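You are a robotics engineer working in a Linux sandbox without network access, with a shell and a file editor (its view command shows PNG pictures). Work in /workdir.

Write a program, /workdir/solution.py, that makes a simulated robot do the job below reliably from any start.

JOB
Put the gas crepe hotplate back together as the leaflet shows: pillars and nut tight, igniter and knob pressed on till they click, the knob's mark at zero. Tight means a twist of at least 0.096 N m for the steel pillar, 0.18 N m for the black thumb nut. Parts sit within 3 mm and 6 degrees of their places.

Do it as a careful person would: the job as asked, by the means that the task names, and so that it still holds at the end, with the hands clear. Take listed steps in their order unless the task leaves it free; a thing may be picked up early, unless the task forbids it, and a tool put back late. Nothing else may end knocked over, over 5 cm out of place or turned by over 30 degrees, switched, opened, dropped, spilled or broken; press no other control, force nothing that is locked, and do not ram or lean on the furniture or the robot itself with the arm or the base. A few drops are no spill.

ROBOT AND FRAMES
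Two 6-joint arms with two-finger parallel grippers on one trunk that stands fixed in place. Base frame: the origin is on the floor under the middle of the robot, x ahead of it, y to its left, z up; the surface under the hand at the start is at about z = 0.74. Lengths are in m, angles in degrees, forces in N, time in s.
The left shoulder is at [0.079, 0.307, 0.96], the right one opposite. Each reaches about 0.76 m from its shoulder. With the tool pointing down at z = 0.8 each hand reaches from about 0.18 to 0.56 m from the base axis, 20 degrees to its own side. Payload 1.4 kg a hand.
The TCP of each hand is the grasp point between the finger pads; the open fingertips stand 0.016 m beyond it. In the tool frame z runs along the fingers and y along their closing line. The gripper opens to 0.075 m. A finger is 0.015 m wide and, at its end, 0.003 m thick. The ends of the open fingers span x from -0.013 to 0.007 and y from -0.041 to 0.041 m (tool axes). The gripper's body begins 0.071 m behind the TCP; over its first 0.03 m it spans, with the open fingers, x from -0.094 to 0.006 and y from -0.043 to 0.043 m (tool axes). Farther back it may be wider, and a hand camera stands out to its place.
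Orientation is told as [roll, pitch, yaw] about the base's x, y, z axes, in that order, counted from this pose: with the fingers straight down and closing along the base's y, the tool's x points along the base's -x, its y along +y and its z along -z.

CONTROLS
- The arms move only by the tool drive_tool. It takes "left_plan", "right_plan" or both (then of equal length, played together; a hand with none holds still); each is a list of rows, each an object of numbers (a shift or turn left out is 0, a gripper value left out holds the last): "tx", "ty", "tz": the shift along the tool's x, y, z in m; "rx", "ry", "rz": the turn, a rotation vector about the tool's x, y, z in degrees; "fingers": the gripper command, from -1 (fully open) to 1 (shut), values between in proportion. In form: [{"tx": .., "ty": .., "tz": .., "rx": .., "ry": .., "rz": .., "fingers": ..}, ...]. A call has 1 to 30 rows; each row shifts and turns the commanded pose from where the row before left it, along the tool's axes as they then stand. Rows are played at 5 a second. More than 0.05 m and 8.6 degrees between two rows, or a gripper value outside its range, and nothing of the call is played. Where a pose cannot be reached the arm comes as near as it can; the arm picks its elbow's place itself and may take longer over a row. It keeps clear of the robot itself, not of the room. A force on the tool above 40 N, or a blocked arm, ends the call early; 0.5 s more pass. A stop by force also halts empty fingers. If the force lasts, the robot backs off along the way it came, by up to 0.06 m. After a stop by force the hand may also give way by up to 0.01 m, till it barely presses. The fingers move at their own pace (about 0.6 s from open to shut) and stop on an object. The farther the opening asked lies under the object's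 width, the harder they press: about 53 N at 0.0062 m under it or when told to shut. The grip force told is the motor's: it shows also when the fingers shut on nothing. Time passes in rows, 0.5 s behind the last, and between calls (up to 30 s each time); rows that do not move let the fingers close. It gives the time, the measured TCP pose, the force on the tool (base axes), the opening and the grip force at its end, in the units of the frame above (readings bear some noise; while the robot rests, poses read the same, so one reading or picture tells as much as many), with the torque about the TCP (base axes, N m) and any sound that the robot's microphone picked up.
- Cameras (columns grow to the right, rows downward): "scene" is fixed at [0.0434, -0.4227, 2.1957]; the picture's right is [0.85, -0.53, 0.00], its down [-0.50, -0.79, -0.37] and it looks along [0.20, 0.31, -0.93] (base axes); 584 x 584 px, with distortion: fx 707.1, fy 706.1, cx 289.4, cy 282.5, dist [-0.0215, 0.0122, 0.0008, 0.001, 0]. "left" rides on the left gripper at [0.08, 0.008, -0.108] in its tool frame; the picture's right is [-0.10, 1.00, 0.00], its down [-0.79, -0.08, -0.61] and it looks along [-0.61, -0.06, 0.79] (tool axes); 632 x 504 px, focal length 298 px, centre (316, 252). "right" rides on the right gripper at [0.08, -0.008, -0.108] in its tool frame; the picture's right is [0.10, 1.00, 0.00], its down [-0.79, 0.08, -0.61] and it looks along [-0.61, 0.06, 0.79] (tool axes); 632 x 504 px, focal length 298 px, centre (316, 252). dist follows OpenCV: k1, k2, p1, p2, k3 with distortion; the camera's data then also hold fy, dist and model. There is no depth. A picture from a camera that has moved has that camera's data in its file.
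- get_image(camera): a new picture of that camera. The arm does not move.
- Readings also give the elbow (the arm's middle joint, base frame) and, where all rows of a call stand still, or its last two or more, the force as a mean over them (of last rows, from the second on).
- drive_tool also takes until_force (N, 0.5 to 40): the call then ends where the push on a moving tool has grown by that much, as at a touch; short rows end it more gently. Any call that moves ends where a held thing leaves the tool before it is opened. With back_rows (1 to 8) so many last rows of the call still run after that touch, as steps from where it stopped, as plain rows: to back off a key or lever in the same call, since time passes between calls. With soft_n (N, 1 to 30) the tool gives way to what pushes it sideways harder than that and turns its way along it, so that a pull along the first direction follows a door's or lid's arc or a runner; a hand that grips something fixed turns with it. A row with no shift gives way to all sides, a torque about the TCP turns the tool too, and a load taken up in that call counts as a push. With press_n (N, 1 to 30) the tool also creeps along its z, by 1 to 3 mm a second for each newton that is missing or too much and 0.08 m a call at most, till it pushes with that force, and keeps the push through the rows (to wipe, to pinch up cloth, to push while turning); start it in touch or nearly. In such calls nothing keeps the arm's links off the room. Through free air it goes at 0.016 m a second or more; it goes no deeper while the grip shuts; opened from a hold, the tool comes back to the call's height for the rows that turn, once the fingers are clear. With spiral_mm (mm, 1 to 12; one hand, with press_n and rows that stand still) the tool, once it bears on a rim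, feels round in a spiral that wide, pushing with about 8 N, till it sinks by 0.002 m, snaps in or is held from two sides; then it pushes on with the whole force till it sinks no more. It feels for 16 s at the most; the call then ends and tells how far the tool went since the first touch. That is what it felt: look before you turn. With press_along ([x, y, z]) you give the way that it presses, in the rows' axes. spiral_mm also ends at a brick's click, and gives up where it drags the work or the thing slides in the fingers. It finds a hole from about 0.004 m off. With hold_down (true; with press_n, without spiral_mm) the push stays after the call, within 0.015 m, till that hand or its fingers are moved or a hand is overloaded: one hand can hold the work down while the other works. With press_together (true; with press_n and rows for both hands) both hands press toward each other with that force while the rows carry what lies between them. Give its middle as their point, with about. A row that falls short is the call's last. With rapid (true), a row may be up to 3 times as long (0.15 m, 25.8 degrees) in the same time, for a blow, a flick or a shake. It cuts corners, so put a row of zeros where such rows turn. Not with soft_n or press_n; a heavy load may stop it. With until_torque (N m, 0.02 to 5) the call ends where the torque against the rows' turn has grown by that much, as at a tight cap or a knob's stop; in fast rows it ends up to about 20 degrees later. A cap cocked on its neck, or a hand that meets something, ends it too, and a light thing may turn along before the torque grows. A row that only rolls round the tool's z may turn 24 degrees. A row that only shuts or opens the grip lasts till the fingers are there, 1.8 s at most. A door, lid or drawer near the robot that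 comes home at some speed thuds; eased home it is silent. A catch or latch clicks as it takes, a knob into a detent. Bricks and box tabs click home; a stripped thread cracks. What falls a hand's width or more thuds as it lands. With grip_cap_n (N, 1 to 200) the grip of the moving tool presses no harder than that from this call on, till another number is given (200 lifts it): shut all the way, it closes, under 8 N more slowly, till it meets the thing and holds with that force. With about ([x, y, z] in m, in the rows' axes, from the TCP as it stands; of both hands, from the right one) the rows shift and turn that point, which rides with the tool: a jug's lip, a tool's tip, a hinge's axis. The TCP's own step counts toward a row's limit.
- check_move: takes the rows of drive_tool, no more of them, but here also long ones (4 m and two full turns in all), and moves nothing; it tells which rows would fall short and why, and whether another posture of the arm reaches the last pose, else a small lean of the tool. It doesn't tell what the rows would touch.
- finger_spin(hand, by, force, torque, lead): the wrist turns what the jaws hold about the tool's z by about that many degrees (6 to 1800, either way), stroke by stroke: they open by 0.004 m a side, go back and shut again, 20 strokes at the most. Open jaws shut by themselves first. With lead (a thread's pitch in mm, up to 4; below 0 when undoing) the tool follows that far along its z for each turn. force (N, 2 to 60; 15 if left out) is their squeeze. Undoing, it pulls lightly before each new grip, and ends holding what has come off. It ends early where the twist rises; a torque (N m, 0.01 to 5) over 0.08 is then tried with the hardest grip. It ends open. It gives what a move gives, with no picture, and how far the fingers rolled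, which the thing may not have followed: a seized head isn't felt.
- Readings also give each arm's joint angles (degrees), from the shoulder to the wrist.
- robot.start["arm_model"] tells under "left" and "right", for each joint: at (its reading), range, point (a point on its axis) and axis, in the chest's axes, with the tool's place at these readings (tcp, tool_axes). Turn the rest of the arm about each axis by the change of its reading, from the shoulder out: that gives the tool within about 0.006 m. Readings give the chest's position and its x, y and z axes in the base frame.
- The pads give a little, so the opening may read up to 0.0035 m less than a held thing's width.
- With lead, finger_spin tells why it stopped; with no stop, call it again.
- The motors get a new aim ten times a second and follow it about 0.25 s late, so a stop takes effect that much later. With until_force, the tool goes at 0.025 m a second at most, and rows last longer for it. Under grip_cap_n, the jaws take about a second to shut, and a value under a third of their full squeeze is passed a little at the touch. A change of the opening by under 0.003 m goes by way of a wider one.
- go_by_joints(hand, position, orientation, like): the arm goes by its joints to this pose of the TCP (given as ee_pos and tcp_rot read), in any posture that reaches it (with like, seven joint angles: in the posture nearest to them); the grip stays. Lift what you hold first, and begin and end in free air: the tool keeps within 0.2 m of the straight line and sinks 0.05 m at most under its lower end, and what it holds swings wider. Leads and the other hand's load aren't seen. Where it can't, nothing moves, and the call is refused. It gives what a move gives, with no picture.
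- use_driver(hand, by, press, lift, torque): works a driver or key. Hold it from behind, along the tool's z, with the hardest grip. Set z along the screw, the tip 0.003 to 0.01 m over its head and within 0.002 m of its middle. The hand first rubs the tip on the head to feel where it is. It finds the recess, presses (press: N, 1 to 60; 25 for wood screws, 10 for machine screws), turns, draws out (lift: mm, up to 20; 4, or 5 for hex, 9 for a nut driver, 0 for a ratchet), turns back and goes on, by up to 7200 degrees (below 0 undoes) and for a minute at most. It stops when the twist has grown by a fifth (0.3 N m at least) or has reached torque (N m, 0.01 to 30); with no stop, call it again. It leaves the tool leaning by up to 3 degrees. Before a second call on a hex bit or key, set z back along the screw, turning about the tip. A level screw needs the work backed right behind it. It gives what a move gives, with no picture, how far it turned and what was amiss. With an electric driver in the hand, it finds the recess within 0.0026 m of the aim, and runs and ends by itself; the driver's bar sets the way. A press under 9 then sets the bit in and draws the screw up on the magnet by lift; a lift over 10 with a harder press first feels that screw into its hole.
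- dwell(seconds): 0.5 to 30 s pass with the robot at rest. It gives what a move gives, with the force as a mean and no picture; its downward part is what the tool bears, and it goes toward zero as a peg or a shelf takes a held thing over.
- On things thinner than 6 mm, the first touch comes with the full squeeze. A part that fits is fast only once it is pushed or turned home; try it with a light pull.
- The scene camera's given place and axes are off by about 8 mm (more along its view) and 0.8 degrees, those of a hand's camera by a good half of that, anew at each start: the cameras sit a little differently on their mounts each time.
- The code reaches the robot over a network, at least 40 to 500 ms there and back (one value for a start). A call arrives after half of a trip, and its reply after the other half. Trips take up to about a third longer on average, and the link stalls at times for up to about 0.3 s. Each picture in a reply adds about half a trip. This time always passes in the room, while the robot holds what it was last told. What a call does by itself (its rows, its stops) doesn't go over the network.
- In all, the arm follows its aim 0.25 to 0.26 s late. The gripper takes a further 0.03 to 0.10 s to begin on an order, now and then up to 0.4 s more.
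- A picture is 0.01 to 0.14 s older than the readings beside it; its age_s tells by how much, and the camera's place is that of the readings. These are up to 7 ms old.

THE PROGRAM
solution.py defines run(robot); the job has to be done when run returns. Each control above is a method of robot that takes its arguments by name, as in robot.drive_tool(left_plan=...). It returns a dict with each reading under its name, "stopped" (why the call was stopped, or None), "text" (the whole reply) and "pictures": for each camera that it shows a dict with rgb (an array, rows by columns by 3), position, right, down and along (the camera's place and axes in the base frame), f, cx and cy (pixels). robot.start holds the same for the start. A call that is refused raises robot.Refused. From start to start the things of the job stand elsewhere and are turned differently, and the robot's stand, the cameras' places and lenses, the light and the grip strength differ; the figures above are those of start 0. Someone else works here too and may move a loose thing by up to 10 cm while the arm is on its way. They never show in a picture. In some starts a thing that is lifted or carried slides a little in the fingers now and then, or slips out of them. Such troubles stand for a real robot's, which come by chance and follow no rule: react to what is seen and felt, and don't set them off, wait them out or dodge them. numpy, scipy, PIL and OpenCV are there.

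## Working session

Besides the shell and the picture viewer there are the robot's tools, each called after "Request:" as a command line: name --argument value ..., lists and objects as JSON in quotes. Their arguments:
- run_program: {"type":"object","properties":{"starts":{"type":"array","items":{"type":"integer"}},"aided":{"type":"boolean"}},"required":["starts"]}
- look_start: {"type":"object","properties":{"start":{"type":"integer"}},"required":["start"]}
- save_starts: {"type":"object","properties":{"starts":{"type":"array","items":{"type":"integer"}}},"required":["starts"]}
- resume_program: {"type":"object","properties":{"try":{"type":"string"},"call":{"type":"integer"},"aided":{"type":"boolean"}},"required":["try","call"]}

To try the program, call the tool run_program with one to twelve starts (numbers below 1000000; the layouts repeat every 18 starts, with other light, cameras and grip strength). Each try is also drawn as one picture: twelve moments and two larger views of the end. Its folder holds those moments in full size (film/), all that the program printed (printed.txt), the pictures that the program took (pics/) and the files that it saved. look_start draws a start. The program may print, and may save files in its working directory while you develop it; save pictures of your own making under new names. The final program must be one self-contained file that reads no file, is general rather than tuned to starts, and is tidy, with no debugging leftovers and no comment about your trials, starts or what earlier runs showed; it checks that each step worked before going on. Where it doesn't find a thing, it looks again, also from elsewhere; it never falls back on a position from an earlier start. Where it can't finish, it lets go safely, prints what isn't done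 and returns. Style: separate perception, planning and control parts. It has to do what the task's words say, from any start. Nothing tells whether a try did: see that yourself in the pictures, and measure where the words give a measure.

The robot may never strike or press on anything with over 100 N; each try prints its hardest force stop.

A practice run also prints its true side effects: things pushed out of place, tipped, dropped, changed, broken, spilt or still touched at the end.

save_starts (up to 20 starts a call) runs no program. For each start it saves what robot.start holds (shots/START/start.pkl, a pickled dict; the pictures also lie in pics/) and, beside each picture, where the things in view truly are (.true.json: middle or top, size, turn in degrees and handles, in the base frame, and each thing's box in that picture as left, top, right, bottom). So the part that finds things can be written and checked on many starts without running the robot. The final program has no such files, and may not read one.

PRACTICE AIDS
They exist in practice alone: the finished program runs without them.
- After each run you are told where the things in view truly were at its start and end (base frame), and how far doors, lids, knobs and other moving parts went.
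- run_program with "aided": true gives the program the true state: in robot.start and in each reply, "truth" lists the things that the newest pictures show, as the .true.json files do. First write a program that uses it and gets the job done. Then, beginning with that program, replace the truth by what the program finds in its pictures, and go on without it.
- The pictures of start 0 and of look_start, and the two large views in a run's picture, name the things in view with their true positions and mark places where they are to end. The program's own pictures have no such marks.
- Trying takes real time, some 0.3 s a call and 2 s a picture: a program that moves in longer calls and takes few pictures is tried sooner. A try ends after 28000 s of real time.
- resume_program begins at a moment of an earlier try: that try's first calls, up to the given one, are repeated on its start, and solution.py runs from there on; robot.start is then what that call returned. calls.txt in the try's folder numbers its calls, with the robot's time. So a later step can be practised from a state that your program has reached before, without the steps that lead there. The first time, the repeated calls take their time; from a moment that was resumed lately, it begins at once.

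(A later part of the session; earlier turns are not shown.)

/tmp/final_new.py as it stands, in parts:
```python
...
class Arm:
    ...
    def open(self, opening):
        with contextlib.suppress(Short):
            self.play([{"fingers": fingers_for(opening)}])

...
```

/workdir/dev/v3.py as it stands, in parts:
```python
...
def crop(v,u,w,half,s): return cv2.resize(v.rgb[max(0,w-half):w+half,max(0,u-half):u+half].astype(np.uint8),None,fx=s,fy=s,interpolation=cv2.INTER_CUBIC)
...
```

Request:
run_program --starts '[248,249,250,251,252,253,254,255,256,257,258,259]' --aided false

```text
start 248: the program ran to its end; ended at 1949 s after 796 calls; force stops 0; side effects: none; picture: runs/034_start248/film.png
truly, at the start (base frame, m): hotplate body middle [0.471, 0.081, 0.787], turned -92.0 degrees; blue drip shield middle [0.729, -0.153, 0.749], turned -2.0 degrees; copper sleeve middle [0.624, -0.315, 0.75], turned 87.0 degrees; star burner middle [0.428, -0.391, 0.751], turned -100.0 degrees; brass flame cap middle [0.309, -0.143, 0.748], turned 49.0 degrees; brass flame cap middle [0.543, -0.098, 0.748], turned -96.0 degrees; brass flame cap middle [0.382, -0.146, 0.748], turned -17.0 degrees; brass flame cap middle [0.694, 0.017, 0.748], turned 16.0 degrees; brass flame cap middle [0.459, -0.074, 0.748], turned 61.0 degrees; brass flame cap middle [0.354, -0.229, 0.748], turned -23.0 degrees; baking plate middle [0.536, 0.351, 0.762], turned -88.0 degrees; steel pillar middle [0.361, 0.564, 0.774], turned 6.0 degrees; steel pillar middle [0.265, 0.54, 0.774], turned -2.0 degrees; steel pillar middle [0.286, 0.392, 0.749], turned -87.0 degrees; white igniter middle [0.363, 0.347, 0.781], turned 174.0 degrees; black thumb nut middle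 [0.518, -0.205, 0.748], turned 53.0 degrees
truly, at the end (base frame, m): hotplate body middle [0.471, 0.081, 0.787], turned -92.0 degrees; blue drip shield middle [0.491, 0.08, 0.789], turned -14.0 degrees; copper sleeve middle [0.491, 0.08, 0.794], turned 104.0 degrees; star burner middle [0.491, 0.08, 0.814], turned -92.0 degrees; brass flame cap middle [0.439, 0.053, 0.824], turned 46.0 degrees; brass flame cap middle [0.489, 0.022, 0.824], turned -139.0 degrees; baking plate middle [0.491, 0.081, 0.863], turned -92.0 degrees; steel pillar middle [0.445, 0.166, 0.814], turned 1.0 degrees; steel pillar middle [0.439, -0.002, 0.814], turned 15.0 degrees; white igniter middle [0.394, 0.084, 0.81], turned 171.0 degrees; gas knob middle [0.341, 0.085, 0.791], turned -92.0 degrees; peg board middle [0.349, 0.401, 0.75], turned -95.0 degrees; caramel pot middle [0.34, -0.765, 0.749], turned -90.0 degrees; rolled jam pancake middle [0.44, -0.75, 0.752], turned -95.0 degrees
The hotplate is put together.

start 249: the program ran to its end; ended at 2048 s after 895 calls; force stops 0; side effects: none; picture: runs/034_start249/film.png
truly, at the start (base frame, m): hotplate body middle [0.536, 0.02, 0.787], turned -87.0 degrees; blue drip shield middle [0.589, -0.219, 0.749], turned -89.0 degrees; copper sleeve middle [0.79, -0.133, 0.75], turned -99.0 degrees; star burner middle [0.514, -0.426, 0.751], turned -138.0 degrees; brass flame cap middle [0.363, -0.154, 0.748], turned 37.0 degrees; brass flame cap middle [0.391, -0.289, 0.748], turned 28.0 degrees; brass flame cap middle [0.415, -0.164, 0.748], turned -53.0 degrees; brass flame cap middle [0.334, -0.042, 0.748], turned -34.0 degrees; brass flame cap middle [0.347, -0.217, 0.748], turned 100.0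 degrees; brass flame cap middle [0.349, -0.361, 0.748], turned -115.0 degrees; baking plate middle [0.564, 0.344, 0.762], turned -93.0 degrees; steel pillar middle [0.35, 0.525, 0.774], turned -46.0 degrees; steel pillar middle [0.408, 0.412, 0.786], turned -84.0 degrees; steel pillar middle [0.326, 0.321, 0.774], turned -40.0 degrees; white igniter middle [0.323, 0.286, 0.748], turned -92.0 degrees; black thumb nut middle [0.766, -0.206, 0.748], turned -150.0 degrees
truly, at the end (base frame, m): hotplate body middle [0.536, 0.021, 0.787], turned -87.0 degrees; blue drip shield middle [0.557, 0.023, 0.789], turned -25.0 degrees; copper sleeve middle [0.557, 0.022, 0.794], turned -125.0 degrees; star burner middle [0.556, 0.022, 0.814], turned -145.0 degrees; brass flame cap middle [0.561, -0.037, 0.824], turned 133.0 degrees; brass flame cap middle [0.508, -0.011, 0.824], turned 28.0 degrees; baking plate middle [0.555, 0.023, 0.863], turned -87.0 degrees; steel pillar middle [0.513, -0.064, 0.814], turned -77.0 degrees; steel pillar middle [0.503, 0.103, 0.814], turned 3.0 degrees; steel pillar middle [0.653, 0.028, 0.814], turned -101.0 degrees; white igniter middle [0.459, 0.017, 0.81], turned 108.0 degrees; gas knob middle [0.406, 0.014, 0.791], turned -85.0 degrees; peg board middle [0.385, 0.37, 0.75], turned -90.0 degrees
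The hotplate is put together.

start 250: the program ran to its end; ended at 1250 s after 581 calls; force stops 0; side effects: none; picture: runs/034_start250/film.png
truly, at the start (base frame, m): hotplate body middle [0.537, 0.175, 0.787], turned -89.0 degrees; blue drip shield middle [0.768, -0.165, 0.749], turned 6.0 degrees; copper sleeve middle [0.792, -0.288, 0.75], turned -105.0 degrees; star burner middle [0.522, -0.324, 0.751], turned -89.0 degrees; brass flame cap middle [0.444, 0.017, 0.748], turned -7.0 degrees; brass flame cap middle [0.362, -0.023, 0.748], turned -43.0 degrees; brass flame cap middle [0.567, -0.124, 0.748], turned 158.0 degrees; brass flame cap middle [0.421, -0.193, 0.748], turned -4.0 degrees; brass flame cap middle [0.55, -0.068, 0.748], turned -15.0 degrees; brass flame cap middle [0.384, -0.115, 0.748], turned 102.0 degrees; baking plate middle [0.579, 0.497, 0.762], turned 82.0 degrees; steel pillar middle [0.414, 0.577, 0.774], turned -25.0 degrees; steel pillar middle [0.362, 0.559, 0.786], turned 30.0 degrees; steel pillar middle [0.415, 0.449, 0.774], turned 168.0 degrees; white igniter middle [0.313, 0.378, 0.769], turned -163.0 degrees; black thumb nut middle [0.68, -0.041, 0.748], turned -58.0 degrees
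truly, at the end (base frame, m): hotplate body middle [0.537, 0.176, 0.787], turned -88.0 degrees; blue drip shield middle [0.768, -0.165, 0.749], turned 6.0 degrees; copper sleeve middle [0.792, -0.288, 0.75], turned -105.0 degrees; star burner middle [0.522, -0.324, 0.751], turned -89.0 degrees; brass flame cap middle [0.444, 0.017, 0.748], turned -7.0 degrees; brass flame cap middle [0.362, -0.023, 0.748], turned -43.0 degrees; brass flame cap middle [0.567, -0.124, 0.748], turned 158.0 degrees; brass flame cap middle [0.421, -0.193, 0.748], turned -4.0 degrees; brass flame cap middle [0.55, -0.068, 0.748], turned -15.0 degrees; brass flame cap middle [0.384, -0.115, 0.748], turned 102.0 degrees; baking plate middle [0.579, 0.497, 0.762], turned 82.0 degrees; steel pillar middle [0.654, 0.179, 0.814], turned -23.0 degrees; steel pillar middle [0.507, 0.259, 0.814], turned 36.0 degrees; steel pillar middle [0.724, 0.173, 0.749], turned 20.0 degrees; white igniter middle [0.313, 0.378, 0.769], turned -163.0 degrees; black thumb nut middle [0.68, -0.041, 0.748], turned -58.0 degrees
Not finished, because a steel pillar is not to be found. Still to be fitted: 1 x steel pillar, 1 x white igniter, 1 x blue drip shield, 1 x copper sleeve, 1 x star burner, 1 x black thumb nut, 6 x brass flame cap, 1 x baking plate, 1 x gas knob.

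start 251: the program ran to its end; ended at 1924 s after 857 calls; force stops 0; side effects: none; picture: runs/034_start251/film.png
truly, at the start (base frame, m): hotplate body middle [0.533, -0.083, 0.787], turned -87.0 degrees; blue drip shield middle [0.631, -0.343, 0.749], turned -84.0 degrees; copper sleeve middle [0.726, -0.51, 0.75], turned -148.0 degrees; star burner middle [0.439, -0.519, 0.751], turned -79.0 degrees; brass flame cap middle [0.415, -0.272, 0.748], turned 180.0 degrees; brass flame cap middle [0.347, -0.344, 0.748], turned -41.0 degrees; brass flame cap middle [0.325, -0.135, 0.748], turned -75.0 degrees; brass flame cap middle [0.512, -0.288, 0.748], turned 91.0 degrees; brass flame cap middle [0.456, -0.315, 0.748], turned 97.0 degrees; brass flame cap middle [0.431, -0.38, 0.748], turned -150.0 degrees; baking plate middle [0.573, 0.198, 0.762], turned -93.0 degrees; steel pillar middle [0.353, 0.408, 0.774], turned -161.0 degrees; steel pillar middle [0.367, 0.324, 0.786], turned -89.0 degrees; steel pillar middle [0.353, 0.29, 0.774], turned -2.0 degrees; white igniter middle [0.309, 0.196, 0.769], turned -147.0 degrees; black thumb nut middle [0.609, -0.542, 0.748], turned -137.0 degrees
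truly, at the end (base frame, m): hotplate body middle [0.533, -0.084, 0.787], turned -87.0 degrees; blue drip shield middle [0.554, -0.083, 0.789], turned -42.0 degrees; star burner middle [0.553, -0.082, 0.814], turned -88.0 degrees; baking plate middle [0.552, -0.082, 0.863], turned -87.0 degrees; steel pillar middle [0.509, -0.169, 0.814], turned -155.0 degrees; steel pillar middle [0.5, -0.001, 0.814], turned 126.0 degrees; white igniter middle [0.456, -0.087, 0.81], turned 166.0 degrees; gas knob middle [0.403, -0.09, 0.791], turned -87.0 degrees; peg board middle [0.39, 0.277, 0.75], turned -94.0 degrees
The hotplate is put together.

start 252: the program ran to its end; ended at 1506 s after 667 calls; force stops 0; side effects: none; picture: runs/034_start252/film.png
truly, at the start (base frame, m): hotplate body middle [0.408, 0.067, 0.787], turned -92.0 degrees; blue drip shield middle [0.512, -0.169, 0.749], turned -88.0 degrees; copper sleeve middle [0.634, -0.005, 0.75], turned 78.0 degrees; star burner middle [0.448, -0.4, 0.751], turned -59.0 degrees; brass flame cap middle [0.327, -0.124, 0.748], turned -176.0 degrees; brass flame cap middle [0.38, -0.264, 0.748], turned -52.0 degrees; brass flame cap middle [0.258, -0.313, 0.748], turned -155.0 degrees; brass flame cap middle [0.378, -0.134, 0.748], turned 66.0 degrees; brass flame cap middle [0.244, -0.243, 0.748], turned -178.0 degrees; brass flame cap middle [0.274, -0.131, 0.748], turned 90.0 degrees; baking plate middle [0.479, 0.351, 0.762], turned -86.0 degrees; steel pillar middle [0.257, 0.546, 0.774], turned -48.0 degrees; steel pillar middle [0.315, 0.428, 0.749], turned 110.0 degrees; steel pillar middle [0.227, 0.395, 0.786], turned 112.0 degrees; white igniter middle [0.242, 0.283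, 0.769], turned -87.0 degrees; black thumb nut middle [0.581, -0.318, 0.748], turned -3.0 degrees
truly, at the end (base frame, m): hotplate body middle [0.408, 0.067, 0.787], turned -92.0 degrees; blue drip shield middle [0.428, 0.067, 0.789], turned -90.0 degrees; copper sleeve middle [0.428, 0.066, 0.794], turned -136.0 degrees; star burner middle [0.427, 0.066, 0.814], turned -32.0 degrees; brass flame cap middle [0.425, 0.007, 0.824], turned -117.0 degrees; brass flame cap middle [0.375, 0.038, 0.824], turned 142.0 degrees; baking plate middle [0.427, 0.067, 0.863], turned -92.0 degrees; steel pillar middle [0.383, 0.152, 0.814], turned -47.0 degrees; steel pillar middle [0.376, -0.016, 0.814], turned 102.0 degrees; steel pillar middle [0.524, 0.062, 0.814], turned -26.0 degrees; white igniter middle [0.331, 0.07, 0.81], turned -89.0 degrees; gas knob middle [0.278, 0.073, 0.791], turned -92.0 degrees; caramel pot middle [0.29, -0.765, 0.749], turned -90.0 degrees; rolled jam pancake middle [0.39, -0.75, 0.752], turned -95.0 degrees
The hotplate is put together.

start 253: the program ran to its end; ended at 1561 s after 658 calls; force stops 0; side effects: none; picture: runs/034_start253/film.png
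truly, at the start (base frame, m): hotplate body middle [0.425, 0.175, 0.787], turned -90.0 degrees; blue drip shield middle [0.49, -0.07, 0.749], turned -94.0 degrees; copper sleeve middle [0.684, -0.225, 0.75], turned -142.0 degrees; star burner middle [0.386, -0.28, 0.751], turned -160.0 degrees; brass flame cap middle [0.228, 0.061, 0.748], turned 123.0 degrees; brass flame cap middle [0.357, 0.021, 0.748], turned -142.0 degrees; brass flame cap middle [0.335, -0.163, 0.748], turned 95.0 degrees; brass flame cap middle [0.207, 0.005, 0.748], turned -65.0 degrees; brass flame cap middle [0.336, -0.08, 0.748], turned -179.0 degrees; brass flame cap middle [0.295, -0.027, 0.748], turned 7.0 degrees; baking plate middle [0.487, 0.461, 0.762], turned -90.0 degrees; steel pillar middle [0.289, 0.638, 0.774], turned 165.0 degrees; steel pillar middle [0.217, 0.522, 0.774], turned 101.0 degrees; steel pillar middle [0.257, 0.505, 0.786], turned -70.0 degrees; white igniter middle [0.337, 0.483, 0.769], turned 72.0 degrees; black thumb nut middle [0.699, 0.031, 0.748], turned 82.0 degrees
truly, at the end (base frame, m): hotplate body middle [0.425, 0.175, 0.787], turned -90.0 degrees; blue drip shield middle [0.444, 0.175, 0.789], turned 38.0 degrees; star burner middle [0.445, 0.175, 0.814], turned -150.0 degrees; brass flame cap middle [0.393, 0.204, 0.824], turned -105.0 degrees; brass flame cap middle [0.445, 0.234, 0.824], turned 68.0 degrees; baking plate middle [0.445, 0.176, 0.863], turned -90.0 degrees; steel pillar middle [0.396, 0.091, 0.814], turned 168.0 degrees; steel pillar middle [0.396, 0.259, 0.814], turned 103.0 degrees; steel pillar middle [0.542, 0.175, 0.814], turned 5.0 degrees; white igniter middle [0.348, 0.175, 0.81], turned 72.0 degrees; gas knob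 middle [0.295, 0.175, 0.792], turned -90.0 degrees; peg board middle [0.276, 0.508, 0.75], turned -93.0 degrees; caramel pot middle [0.29, -0.665, 0.749], turned -90.0 degrees; rolled jam pancake middle [0.39, -0.65, 0.752], turned -95.0 degrees; rolled ham galette middle [0.49, -0.65, 0.752], turned -82.0 degrees; brown takeaway box inner wall middle [0.41, -0.798, 0.741], turned to -0.0 degrees (shut 90.0, open 0.0)
truly, parts that move: brown takeaway box inner wall turns from 90 (shut) to 0 (open) degrees: -0 at the start, -0 to -0 on the way, -0 at the end
The hotplate is put together.

start 254: the program ran to its end; ended at 2058 s after 976 calls; force stops 0; side effects: none; picture: runs/034_start254/film.png
truly, at the start (base frame, m): hotplate body middle [0.642, 0.011, 0.787], turned -89.0 degrees; blue drip shield middle [0.706, -0.22, 0.749], turned -78.0 degrees; copper sleeve middle [0.49, -0.307, 0.75], turned -92.0 degrees; star burner middle [0.547, -0.491, 0.751], turned 41.0 degrees; brass flame cap middle [0.496, -0.186, 0.748], turned 69.0 degrees; brass flame cap middle [0.576, -0.229, 0.748], turned 73.0 degrees; brass flame cap middle [0.429, -0.293, 0.748], turned 174.0 degrees; brass flame cap middle [0.438, -0.039, 0.748], turned 155.0 degrees; brass flame cap middle [0.498, -0.245, 0.748], turned 137.0 degrees; brass flame cap middle [0.556, -0.281, 0.748], turned -26.0 degrees; baking plate middle [0.658, 0.275, 0.762], turned -90.0 degrees; steel pillar middle [0.596, 0.432, 0.774], turned -141.0 degrees; steel pillar middle [0.493, 0.357, 0.774], turned -35.0 degrees; steel pillar middle [0.481, 0.289, 0.786], turned 167.0 degrees; white igniter middle [0.486, 0.245, 0.781], turned 82.0 degrees; black thumb nut middle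 [0.713, -0.386, 0.748], turned 109.0 degrees
truly, at the end (base frame, m): hotplate body middle [0.613, 0.027, 0.787], turned -88.0 degrees; blue drip shield middle [0.633, 0.028, 0.789], turned -46.0 degrees; copper sleeve middle [0.633, 0.027, 0.794], turned -63.0 degrees; star burner middle [0.633, 0.027, 0.814], turned 33.0 degrees; brass flame cap middle [0.631, 0.086, 0.824], turned -76.0 degrees; brass flame cap middle [0.583, -0.005, 0.824], turned -156.0 degrees; brass flame cap middle [0.58, 0.053, 0.824], turned -5.0 degrees; baking plate middle [0.634, 0.029, 0.863], turned -88.0 degrees; steel pillar middle [0.581, 0.11, 0.814], turned 163.0 degrees; steel pillar middle [0.73, 0.031, 0.814], turned -89.0 degrees; steel pillar middle [0.588, -0.058, 0.814], turned -152.0 degrees; white igniter middle [0.536, 0.024, 0.81], turned 84.0 degrees; gas knob middle [0.483, 0.021, 0.791], turned -86.0 degrees; peg board middle [0.455, 0.313, 0.75], turned -87.0 degrees
The hotplate is put together.

start 255: the program ran to its end; ended at 1941 s after 813 calls; force stops 0; side effects: none; picture: runs/034_start255/film.png
truly, at the start (base frame, m): hotplate body middle [0.525, 0.025, 0.787], turned -90.0 degrees; blue drip shield middle [0.602, -0.2, 0.749], turned 12.0 degrees; copper sleeve middle [0.751, -0.057, 0.75], turned 139.0 degrees; star burner middle [0.408, -0.414, 0.751], turned -24.0 degrees; brass flame cap middle [0.373, -0.128, 0.748], turned -80.0 degrees; brass flame cap middle [0.428, -0.174, 0.748], turned -16.0 degrees; brass flame cap middle [0.331, -0.079, 0.748], turned 110.0 degrees; brass flame cap middle [0.326, 0.013, 0.748], turned -114.0 degrees; brass flame cap middle [0.37, -0.272, 0.748], turned 145.0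 degrees; brass flame cap middle [0.534, -0.368, 0.748], turned -129.0 degrees; baking plate middle [0.58, 0.353, 0.762], turned -95.0 degrees; steel pillar middle [0.361, 0.482, 0.774], turned 173.0 degrees; steel pillar middle [0.416, 0.388, 0.774], turned -92.0 degrees; steel pillar middle [0.31, 0.365, 0.774], turned -78.0 degrees; white igniter middle [0.314, 0.269, 0.748], turned -86.0 degrees; black thumb nut middle [0.74, -0.237, 0.748], turned 23.0 degrees
truly, at the end (base frame, m): hotplate body middle [0.525, 0.026, 0.787], turned -90.0 degrees; blue drip shield middle [0.545, 0.026, 0.789], turned 60.0 degrees; star burner middle [0.545, 0.026, 0.814], turned -30.0 degrees; baking plate middle [0.544, 0.026, 0.863], turned -90.0 degrees; steel pillar middle [0.496, 0.11, 0.814], turned -12.0 degrees; white igniter middle [0.448, 0.025, 0.81], turned 135.0 degrees; gas knob middle [0.395, 0.025, 0.791], turned -88.0 degrees; peg board middle [0.371, 0.36, 0.75], turned -89.0 degrees
The hotplate is put together.

start 256: the program ran to its end; ended at 1896 s after 753 calls; force stops 0; side effects: none; picture: runs/034_start256/film.png
truly, at the start (base frame, m): hotplate body middle [0.475, -0.025, 0.787], turned -90.0 degrees; blue drip shield middle [0.545, -0.26, 0.749], turned -90.0 degrees; star burner middle [0.393, -0.474, 0.751], turned -117.0 degrees; brass flame cap middle [0.394, -0.348, 0.748], turned -107.0 degrees; brass flame cap middle [0.263, 0.042, 0.748], turned 84.0 degrees; brass flame cap middle [0.375, -0.197, 0.748], turned 2.0 degrees; brass flame cap middle [0.755, -0.172, 0.748], turned -24.0 degrees; brass flame cap middle [0.684, -0.074, 0.748], turned 76.0 degrees; brass flame cap middle [0.331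, -0.272, 0.748], turned 27.0 degrees; baking plate middle [0.514, 0.296, 0.762], turned -81.0 degrees; steel pillar middle [0.32, 0.436, 0.774], turned -28.0 degrees; steel pillar middle [0.319, 0.337, 0.786], turned -8.0 degrees; steel pillar middle [0.274, 0.304, 0.774], turned -73.0 degrees; white igniter middle [0.321, 0.175, 0.769], turned 75.0 degrees; black thumb nut middle [0.607, -0.404, 0.748], turned -17.0 degrees; gas knob middle [0.313, 0.124, 0.751], turned -90.0 degrees
truly, at the end (base frame, m): hotplate body middle [0.475, -0.025, 0.787], turned -90.0 degrees; blue drip shield middle [0.495, -0.025, 0.789], turned -10.0 degrees; copper sleeve middle [0.495, -0.025, 0.794], turned -7.0 degrees; star burner middle [0.495, -0.025, 0.814], turned 30.0 degrees; brass flame cap middle [0.444, 0.005, 0.824], turned -166.0 degrees; brass flame cap middle [0.495, 0.035, 0.824], turned -116.0 degrees; baking plate middle [0.494, -0.024, 0.863], turned -90.0 degrees; steel pillar middle [0.446, -0.109, 0.814], turned -112.0 degrees; steel pillar middle [0.446, 0.059, 0.814], turned -3.0 degrees; steel pillar middle [0.592, -0.024, 0.814], turned -176.0 degrees; white igniter middle [0.398, -0.025, 0.81], turned 75.0 degrees; gas knob middle [0.345, -0.025, 0.791], turned -89.0 degrees; peg board middle [0.327, 0.304, 0.75], turned -93.0 degrees
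The hotplate is put together.

start 257: the program ran to its end; ended at 1431 s after 593 calls; force stops 0; side effects: none; picture: runs/034_start257/film.png
truly, at the start (base frame, m): hotplate body middle [0.385, 0.135, 0.787], turned -91.0 degrees; blue drip shield middle [0.472, -0.145, 0.749], turned -91.0 degrees; copper sleeve middle [0.258, -0.132, 0.75], turned -68.0 degrees; star burner middle [0.3, -0.245, 0.751], turned -78.0 degrees; brass flame cap middle [0.317, -0.052, 0.748], turned -103.0 degrees; brass flame cap middle [0.231, -0.07, 0.748], turned 90.0 degrees; brass flame cap middle [0.587, -0.026, 0.748], turned 171.0 degrees; brass flame cap middle [0.189, -0.244, 0.748], turned -23.0 degrees; brass flame cap middle [0.627, -0.28, 0.748], turned -103.0 degrees; baking plate middle [0.415, 0.465, 0.762], turned -92.0 degrees; steel pillar middle [0.163, 0.553, 0.774], turned 150.0 degrees; steel pillar middle [0.181, 0.476, 0.774], turned 82.0 degrees; steel pillar middle [0.264, 0.452, 0.774], turned -4.0 degrees; white igniter middle [0.19, 0.339, 0.769], turned -179.0 degrees; black thumb nut middle [0.451, -0.293, 0.748], turned -99.0 degrees; gas knob middle [0.266, 0.299, 0.751], turned 176.0 degrees
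truly, at the end (base frame, m): hotplate body middle [0.385, 0.135, 0.787], turned -91.0 degrees; blue drip shield middle [0.405, 0.135, 0.789], turned 48.0 degrees; copper sleeve middle [0.405, 0.135, 0.794], turned 21.0 degrees; star burner middle [0.404, 0.134, 0.814], turned -151.0 degrees; baking plate middle [0.404, 0.135, 0.863], turned -90.0 degrees; steel pillar middle [0.357, 0.22, 0.814], turned -76.0 degrees; steel pillar middle [0.502, 0.134, 0.814], turned 35.0 degrees; white igniter middle [0.308, 0.136, 0.81], turned 161.0 degrees; gas knob middle [0.255, 0.137, 0.791], turned -92.0 degrees; peg board middle [0.222, 0.46, 0.75], turned -90.0 degrees; rolled jam pancake middle [0.34, -0.7, 0.752], turned -95.0 degrees; caramel pot middle [0.24, -0.715, 0.749], turned -90.0 degrees; rolled ham galette middle [0.44, -0.7, 0.752], turned -82.0 degrees
The hotplate is put together.

start 258: the program ran to its end; ended at 1739 s after 745 calls; force stops 0; side effects: none; picture: runs/034_start258/film.png
truly, at the start (base frame, m): hotplate body middle [0.443, 0.188, 0.787], turned -93.0 degrees; blue drip shield middle [0.482, -0.044, 0.749], turned -84.0 degrees; copper sleeve middle [0.597, -0.216, 0.75], turned -170.0 degrees; star burner middle [0.286, -0.23, 0.751], turned 35.0 degrees; brass flame cap middle [0.218, 0.135, 0.748], turned 1.0 degrees; brass flame cap middle [0.228, 0.027, 0.748], turned -139.0 degrees; brass flame cap middle [0.309, -0.072, 0.748], turned 134.0 degrees; brass flame cap middle [0.639, 0.028, 0.748], turned -88.0 degrees; brass flame cap middle [0.433, -0.276, 0.748], turned 95.0 degrees; brass flame cap middle [0.427, -0.22, 0.748], turned -71.0 degrees; baking plate middle [0.474, 0.492, 0.762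], turned -82.0 degrees; steel pillar middle [0.225, 0.583, 0.774], turned 99.0 degrees; steel pillar middle [0.286, 0.555, 0.786], turned -172.0 degrees; steel pillar middle [0.211, 0.502, 0.774], turned -167.0 degrees; white igniter middle [0.292, 0.468, 0.781], turned -13.0 degrees; black thumb nut middle [0.693, -0.038, 0.748], turned 38.0 degrees
truly, at the end (base frame, m): hotplate body middle [0.443, 0.188, 0.787], turned -92.0 degrees; blue drip shield middle [0.463, 0.188, 0.789], turned -157.0 degrees; copper sleeve middle [0.464, 0.187, 0.794], turned -35.0 degrees; star burner middle [0.463, 0.187, 0.814], turned 147.0 degrees; brass flame cap middle [0.466, 0.247, 0.824], turned -168.0 degrees; baking plate middle [0.463, 0.187, 0.863], turned -93.0 degrees; steel pillar middle [0.411, 0.105, 0.814], turned 102.0 degrees; steel pillar middle [0.418, 0.273, 0.814], turned -164.0 degrees; steel pillar middle [0.56, 0.183, 0.814], turned -69.0 degrees; white igniter middle [0.366, 0.191, 0.81], turned -15.0 degrees; gas knob middle [0.313, 0.194, 0.791], turned -92.0 degrees; peg board middle [0.286, 0.503, 0.75], turned -85.0 degrees; caramel pot middle [0.29, -0.665, 0.749], turned -90.0 degrees; rolled jam pancake middle [0.39, -0.65, 0.752], turned -95.0 degrees; rolled ham galette middle [0.49, -0.65, 0.752], turned -82.0 degrees
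The hotplate is put together.

start 259: the program ran to its end; ended at 1580 s after 694 calls; force stops 0; side effects: none; picture: runs/034_start259/film.png
truly, at the start (base frame, m): hotplate body middle [0.425, 0.075, 0.787], turned -90.0 degrees; blue drip shield middle [0.419, -0.191, 0.749], turned -89.0 degrees; copper sleeve middle [0.448, -0.358, 0.75], turned -39.0 degrees; star burner middle [0.317, -0.373, 0.751], turned 15.0 degrees; brass flame cap middle [0.271, -0.093, 0.748], turned -56.0 degrees; brass flame cap middle [0.225, 0.042, 0.748], turned -20.0 degrees; brass flame cap middle [0.305, -0.216, 0.748], turned 144.0 degrees; brass flame cap middle [0.643, -0.268, 0.748], turned 160.0 degrees; brass flame cap middle [0.556, -0.103, 0.748], turned -58.0 degrees; brass flame cap middle [0.616, 0.1, 0.748], turned -173.0 degrees; baking plate middle [0.479, 0.351, 0.762], turned -83.0 degrees; steel pillar middle [0.401, 0.528, 0.774], turned 42.0 degrees; steel pillar middle [0.292, 0.488, 0.774], turned -78.0 degrees; steel pillar middle [0.264, 0.346, 0.786], turned 102.0 degrees; white igniter middle [0.226, 0.294, 0.748], turned 102.0 degrees; black thumb nut middle [0.678, -0.14, 0.748], turned -60.0 degrees
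truly, at the end (base frame, m): hotplate body middle [0.425, 0.075, 0.787], turned -90.0 degrees; blue drip shield middle [0.446, 0.075, 0.789], turned -71.0 degrees; star burner middle [0.445, 0.075, 0.814], turned -30.0 degrees; baking plate middle [0.445, 0.075, 0.863], turned -90.0 degrees; steel pillar middle [0.396, 0.159, 0.814], turned -73.0 degrees; white igniter middle [0.348, 0.075, 0.81], turned -75.0 degrees; gas knob middle [0.295, 0.075, 0.791], turned -94.0 degrees; peg board middle [0.269, 0.393, 0.75], turned -80.0 degrees; caramel pot middle [0.29, -0.765, 0.749], turned -90.0 degrees; rolled jam pancake middle [0.39, -0.75, 0.752], turned -95.0 degrees; rolled ham galette middle [0.49, -0.75, 0.752], turned -82.0 degrees
The hotplate is put together.
```

```bash
cd /workdir; cmp solution.py /tmp/final_034.py && echo same; ls runs/034_start250 runs/034_start250/film; cat runs/034_start250/printed.txt | tail; head -5 runs/034_start250/calls.txt; grep -n -i "thud\|left the tool\|crack" runs/034_start*/calls.txt | cut -c1-220 | head -40
```

```text
same
runs/034_start250:
calls.txt
film
film.png
pics
printed.txt
solution.py

runs/034_start250/film:
00_0s.png
01_41s.png
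02_80s.png
03_125s.png
04_193s.png
05_277s.png
06_437s.png
07_606s.png
08_793s.png
09_930s.png
10_1088s.png
11_1250s.png
Not finished, because a steel pillar is not to be found. Still to be fitted: 1 x steel pillar, 1 x white igniter, 1 x blue drip shield, 1 x copper sleeve, 1 x star burner, 1 x black thumb nut, 6 x brass flame cap, 1 x baking plate, 1 x gas knob.
1 0.2 s get_image
2 0.6 s get_image
3 2.6 s drive_tool
4 6.2 s drive_tool
5 6.4 s get_image
```

View /workdir/runs/034_start250/film.png

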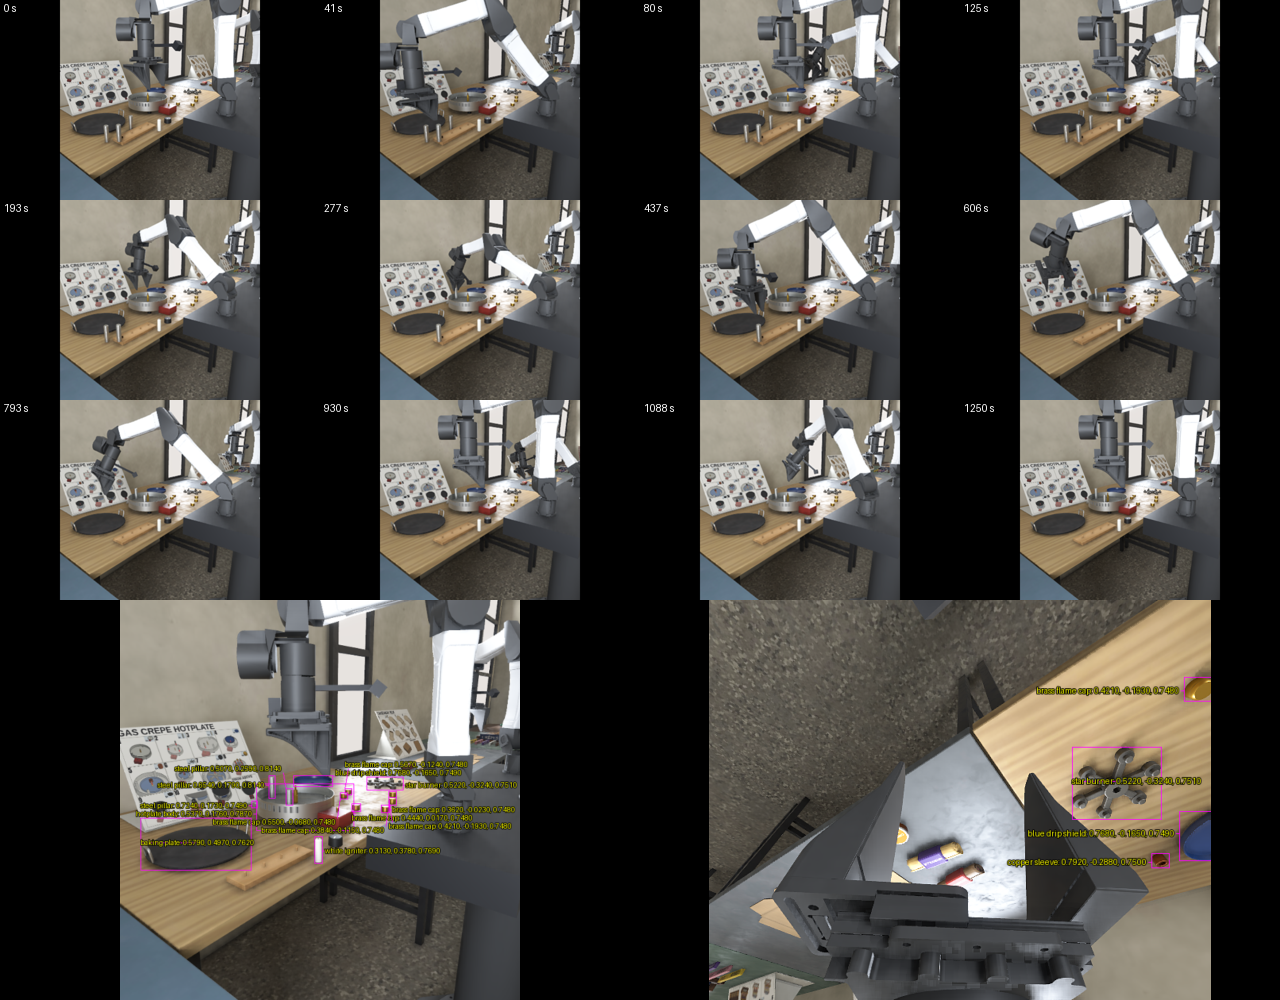

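View /workdir/runs/034_start254/film.png

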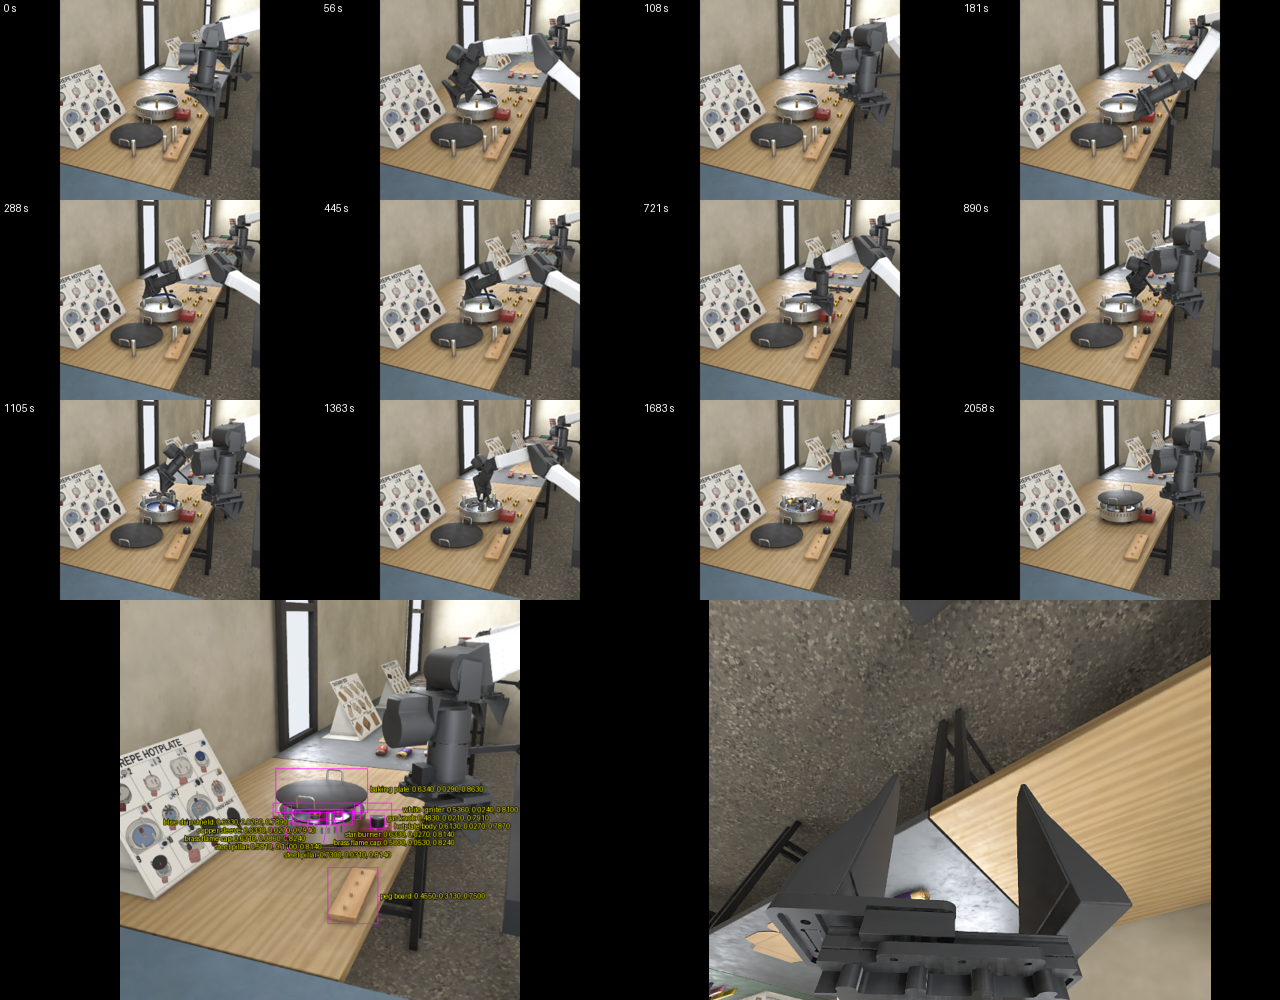

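```bash
cd /workdir/runs/034_start250; awk '$2>425 && $2<520' calls.txt | cut -c1-160 | head -70; ls pics | head -3; ls pics | wc -l; ls pics/*.png | awk -F/ '{print $2}' | tr '\n' ' ' | cut -c1-2500; echo; cat $(ls pics/*.json | head -1) | cut -c1-600; for d in ../034_start*; do echo $d $(awk 'NF>4' $d/calls.txt | wc -l); done; awk 'NF>4' ../034_start*/calls.txt | cut -d' ' -f4- | sed 's/[0-9.]\+/N/g' | sort | uniq -c | sort -rn | head
```

```text
184 425.3 s drive_tool
185 426.3 s drive_tool
186 427.4 s drive_tool
187 430.4 s drive_tool
188 430.7 s get_image
189 436.5 s drive_tool
190 436.8 s get_image
191 439.8 s drive_tool
192 440.0 s get_image
193 443.8 s drive_tool
194 444.0 s get_image
195 445.8 s drive_tool
196 446.2 s get_image
197 447.9 s drive_tool
198 454.4 s drive_tool
199 454.7 s get_image
200 457.8 s drive_tool
201 460.6 s drive_tool
202 460.8 s get_image
203 463.8 s drive_tool
204 466.6 s drive_tool
205 469.4 s drive_tool
206 471.4 s drive_tool
207 473.5 s drive_tool
208 475.4 s drive_tool
209 476.8 s drive_tool
210 478.0 s drive_tool
211 481.0 s drive_tool
212 486.2 s drive_tool
213 486.5 s get_image
214 489.5 s drive_tool
215 489.8 s get_image
216 493.5 s drive_tool
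217 496.3 s drive_tool
218 497.9 s drive_tool
219 505.3 s drive_tool
220 512.8 s drive_tool
000_left.json
000_left.png
000_right.json
486
000_left.png 000_right.png 000_scene.png 001_left.png 002_right.png 006_left.png 008_left.png 011_left.png 014_left.png 017_left.png 019_left.png 022_left.png 024_left.png 027_left.png 029_left.png 032_left.png 034_left.png 037_left.png 039_left.png 042_left.png 044_left.png 049_right.png 051_right.png 054_right.png 056_right.png 059_right.png 061_right.png 064_right.png 066_right.png 069_right.png 071_right.png 074_right.png 076_right.png 079_right.png 081_right.png 084_right.png 086_right.png 090_left.png 092_left.png 095_left.png 097_left.png 105_left.png 108_left.png 110_left.png 112_left.png 115_left.png 117_left.png 119_left.png 122_left.png 124_left.png 126_left.png 128_left.png 131_left.png 133_left.png 135_left.png 137_left.png 140_left.png 142_left.png 144_left.png 146_left.png 149_left.png 151_left.png 153_left.png 155_left.png 160_left.png 163_left.png 177_left.png 179_left.png 225_left.png 228_left.png 230_left.png 232_left.png 234_left.png 237_left.png 241_left.png 253_left.png 255_left.png 278_left.png 280_left.png 282_left.png 284_left.png 286_left.png 288_left.png 291_left.png 293_left.png 295_left.png 297_left.png 299_left.png 301_left.png 303_left.png 305_left.png 307_left.png 309_left.png 311_left.png 314_left.png 316_left.png 318_left.png 320_left.png 322_left.png 324_left.png 326_left.png 328_left.png 330_left.png 333_left.png 335_left.png 337_left.png 339_left.png 341_left.png 343_left.png 345_left.png 347_left.png 349_left.png 351_left.png 355_right.png 357_right.png 359_right.png 361_right.png 363_right.png 365_right.png 367_right.png 369_right.png 371_right.png 373_right.png 376_right.png 379_left.png 381_left.png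 383_left.png 385_left.png 387_left.png 389_left.png 391_left.png 394_left.png 396_left.png 398_left.png 400_left.png 403_right.png 405_right.png 407_right.png 409_right.png 411_right.png 413_right.png 415_right.png 418_right.png 420_right.png 422_right.png 424_right.png 429_right.png 431_right.png 433_right.png 436_left.png 438_left.png 441_left.png 443_left.png 445_left.png 447_left.png 449_left.png 451_left.png 453_left.png 455_left.png 457_left.png 460_right.png 462_right.png 464_right.png 467_right.png 469_right.png 471_right.png 473_right.png 475_right.png 477_right.png 479_right.png 481_right.png 484_left.png 486_left.png 488_left.png 490_left.png 492_left.png 495_left.png 497_left.png 499_left.png 501_left.png 503_left.png 505_left.png 507_left.png 509_left.png 511_left.png 513_left.png 515_left.png 517_left.png 5

{"position": [0.1683, 0.486, 1.0847], "right": [0.0953, 0.9952, 0.0219], "down": [0.7924, -0.0892, 0.6036], "along": [0.6026, -0.0401, -0.7971], "f": 297.5, "cx": 316.0, "cy": 252.0, "age_s": 0.044}
../034_start248 0
../034_start249 0
../034_start250 0
../034_start251 0
../034_start252 0
../034_start253 0
../034_start254 0
../034_start255 0
../034_start256 0
../034_start257 0
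../034_start258 0
../034_start259 0
```

```bash
cd /workdir/runs/034_start250; python3 - <<'EOF'
from PIL import Image, ImageDraw
import glob
T={int(l.split()[0]):l.split()[1] for l in open('calls.txt')}
fs=sorted(glob.glob('pics/*.png'))
sel=[f for f in fs if 137<=int(f.split('/')[1][:3])<=284]
sel=sel[-24:]
W,H=316,252
im=Image.new('RGB',(W*6,H*4))
for i,f in enumerate(sel):
    p=Image.open(f).convert('RGB').resize((W,H)); ImageDraw.Draw(p).text((4,4),f[5:],fill=(255,255,0)); im.paste(p,(i%6*W,i//6*H))
im.save('/tmp/m250.png')
# end views of the other tries
ds=sorted(glob.glob('/workdir/runs/034_start*'))
im=Image.new('RGB',(400*4,400*3))
for i,d in enumerate(ds):
    p=Image.open(d+'/film.png').convert('RGB').crop((120,600,520,1000)); ImageDraw.Draw(p).text((4,4),d[-3:],fill=(255,0,0)); im.paste(p,(i%4*400,i//4*400))
im.save('/tmp/ends.png')
EOF
```

```text
(no output)
```

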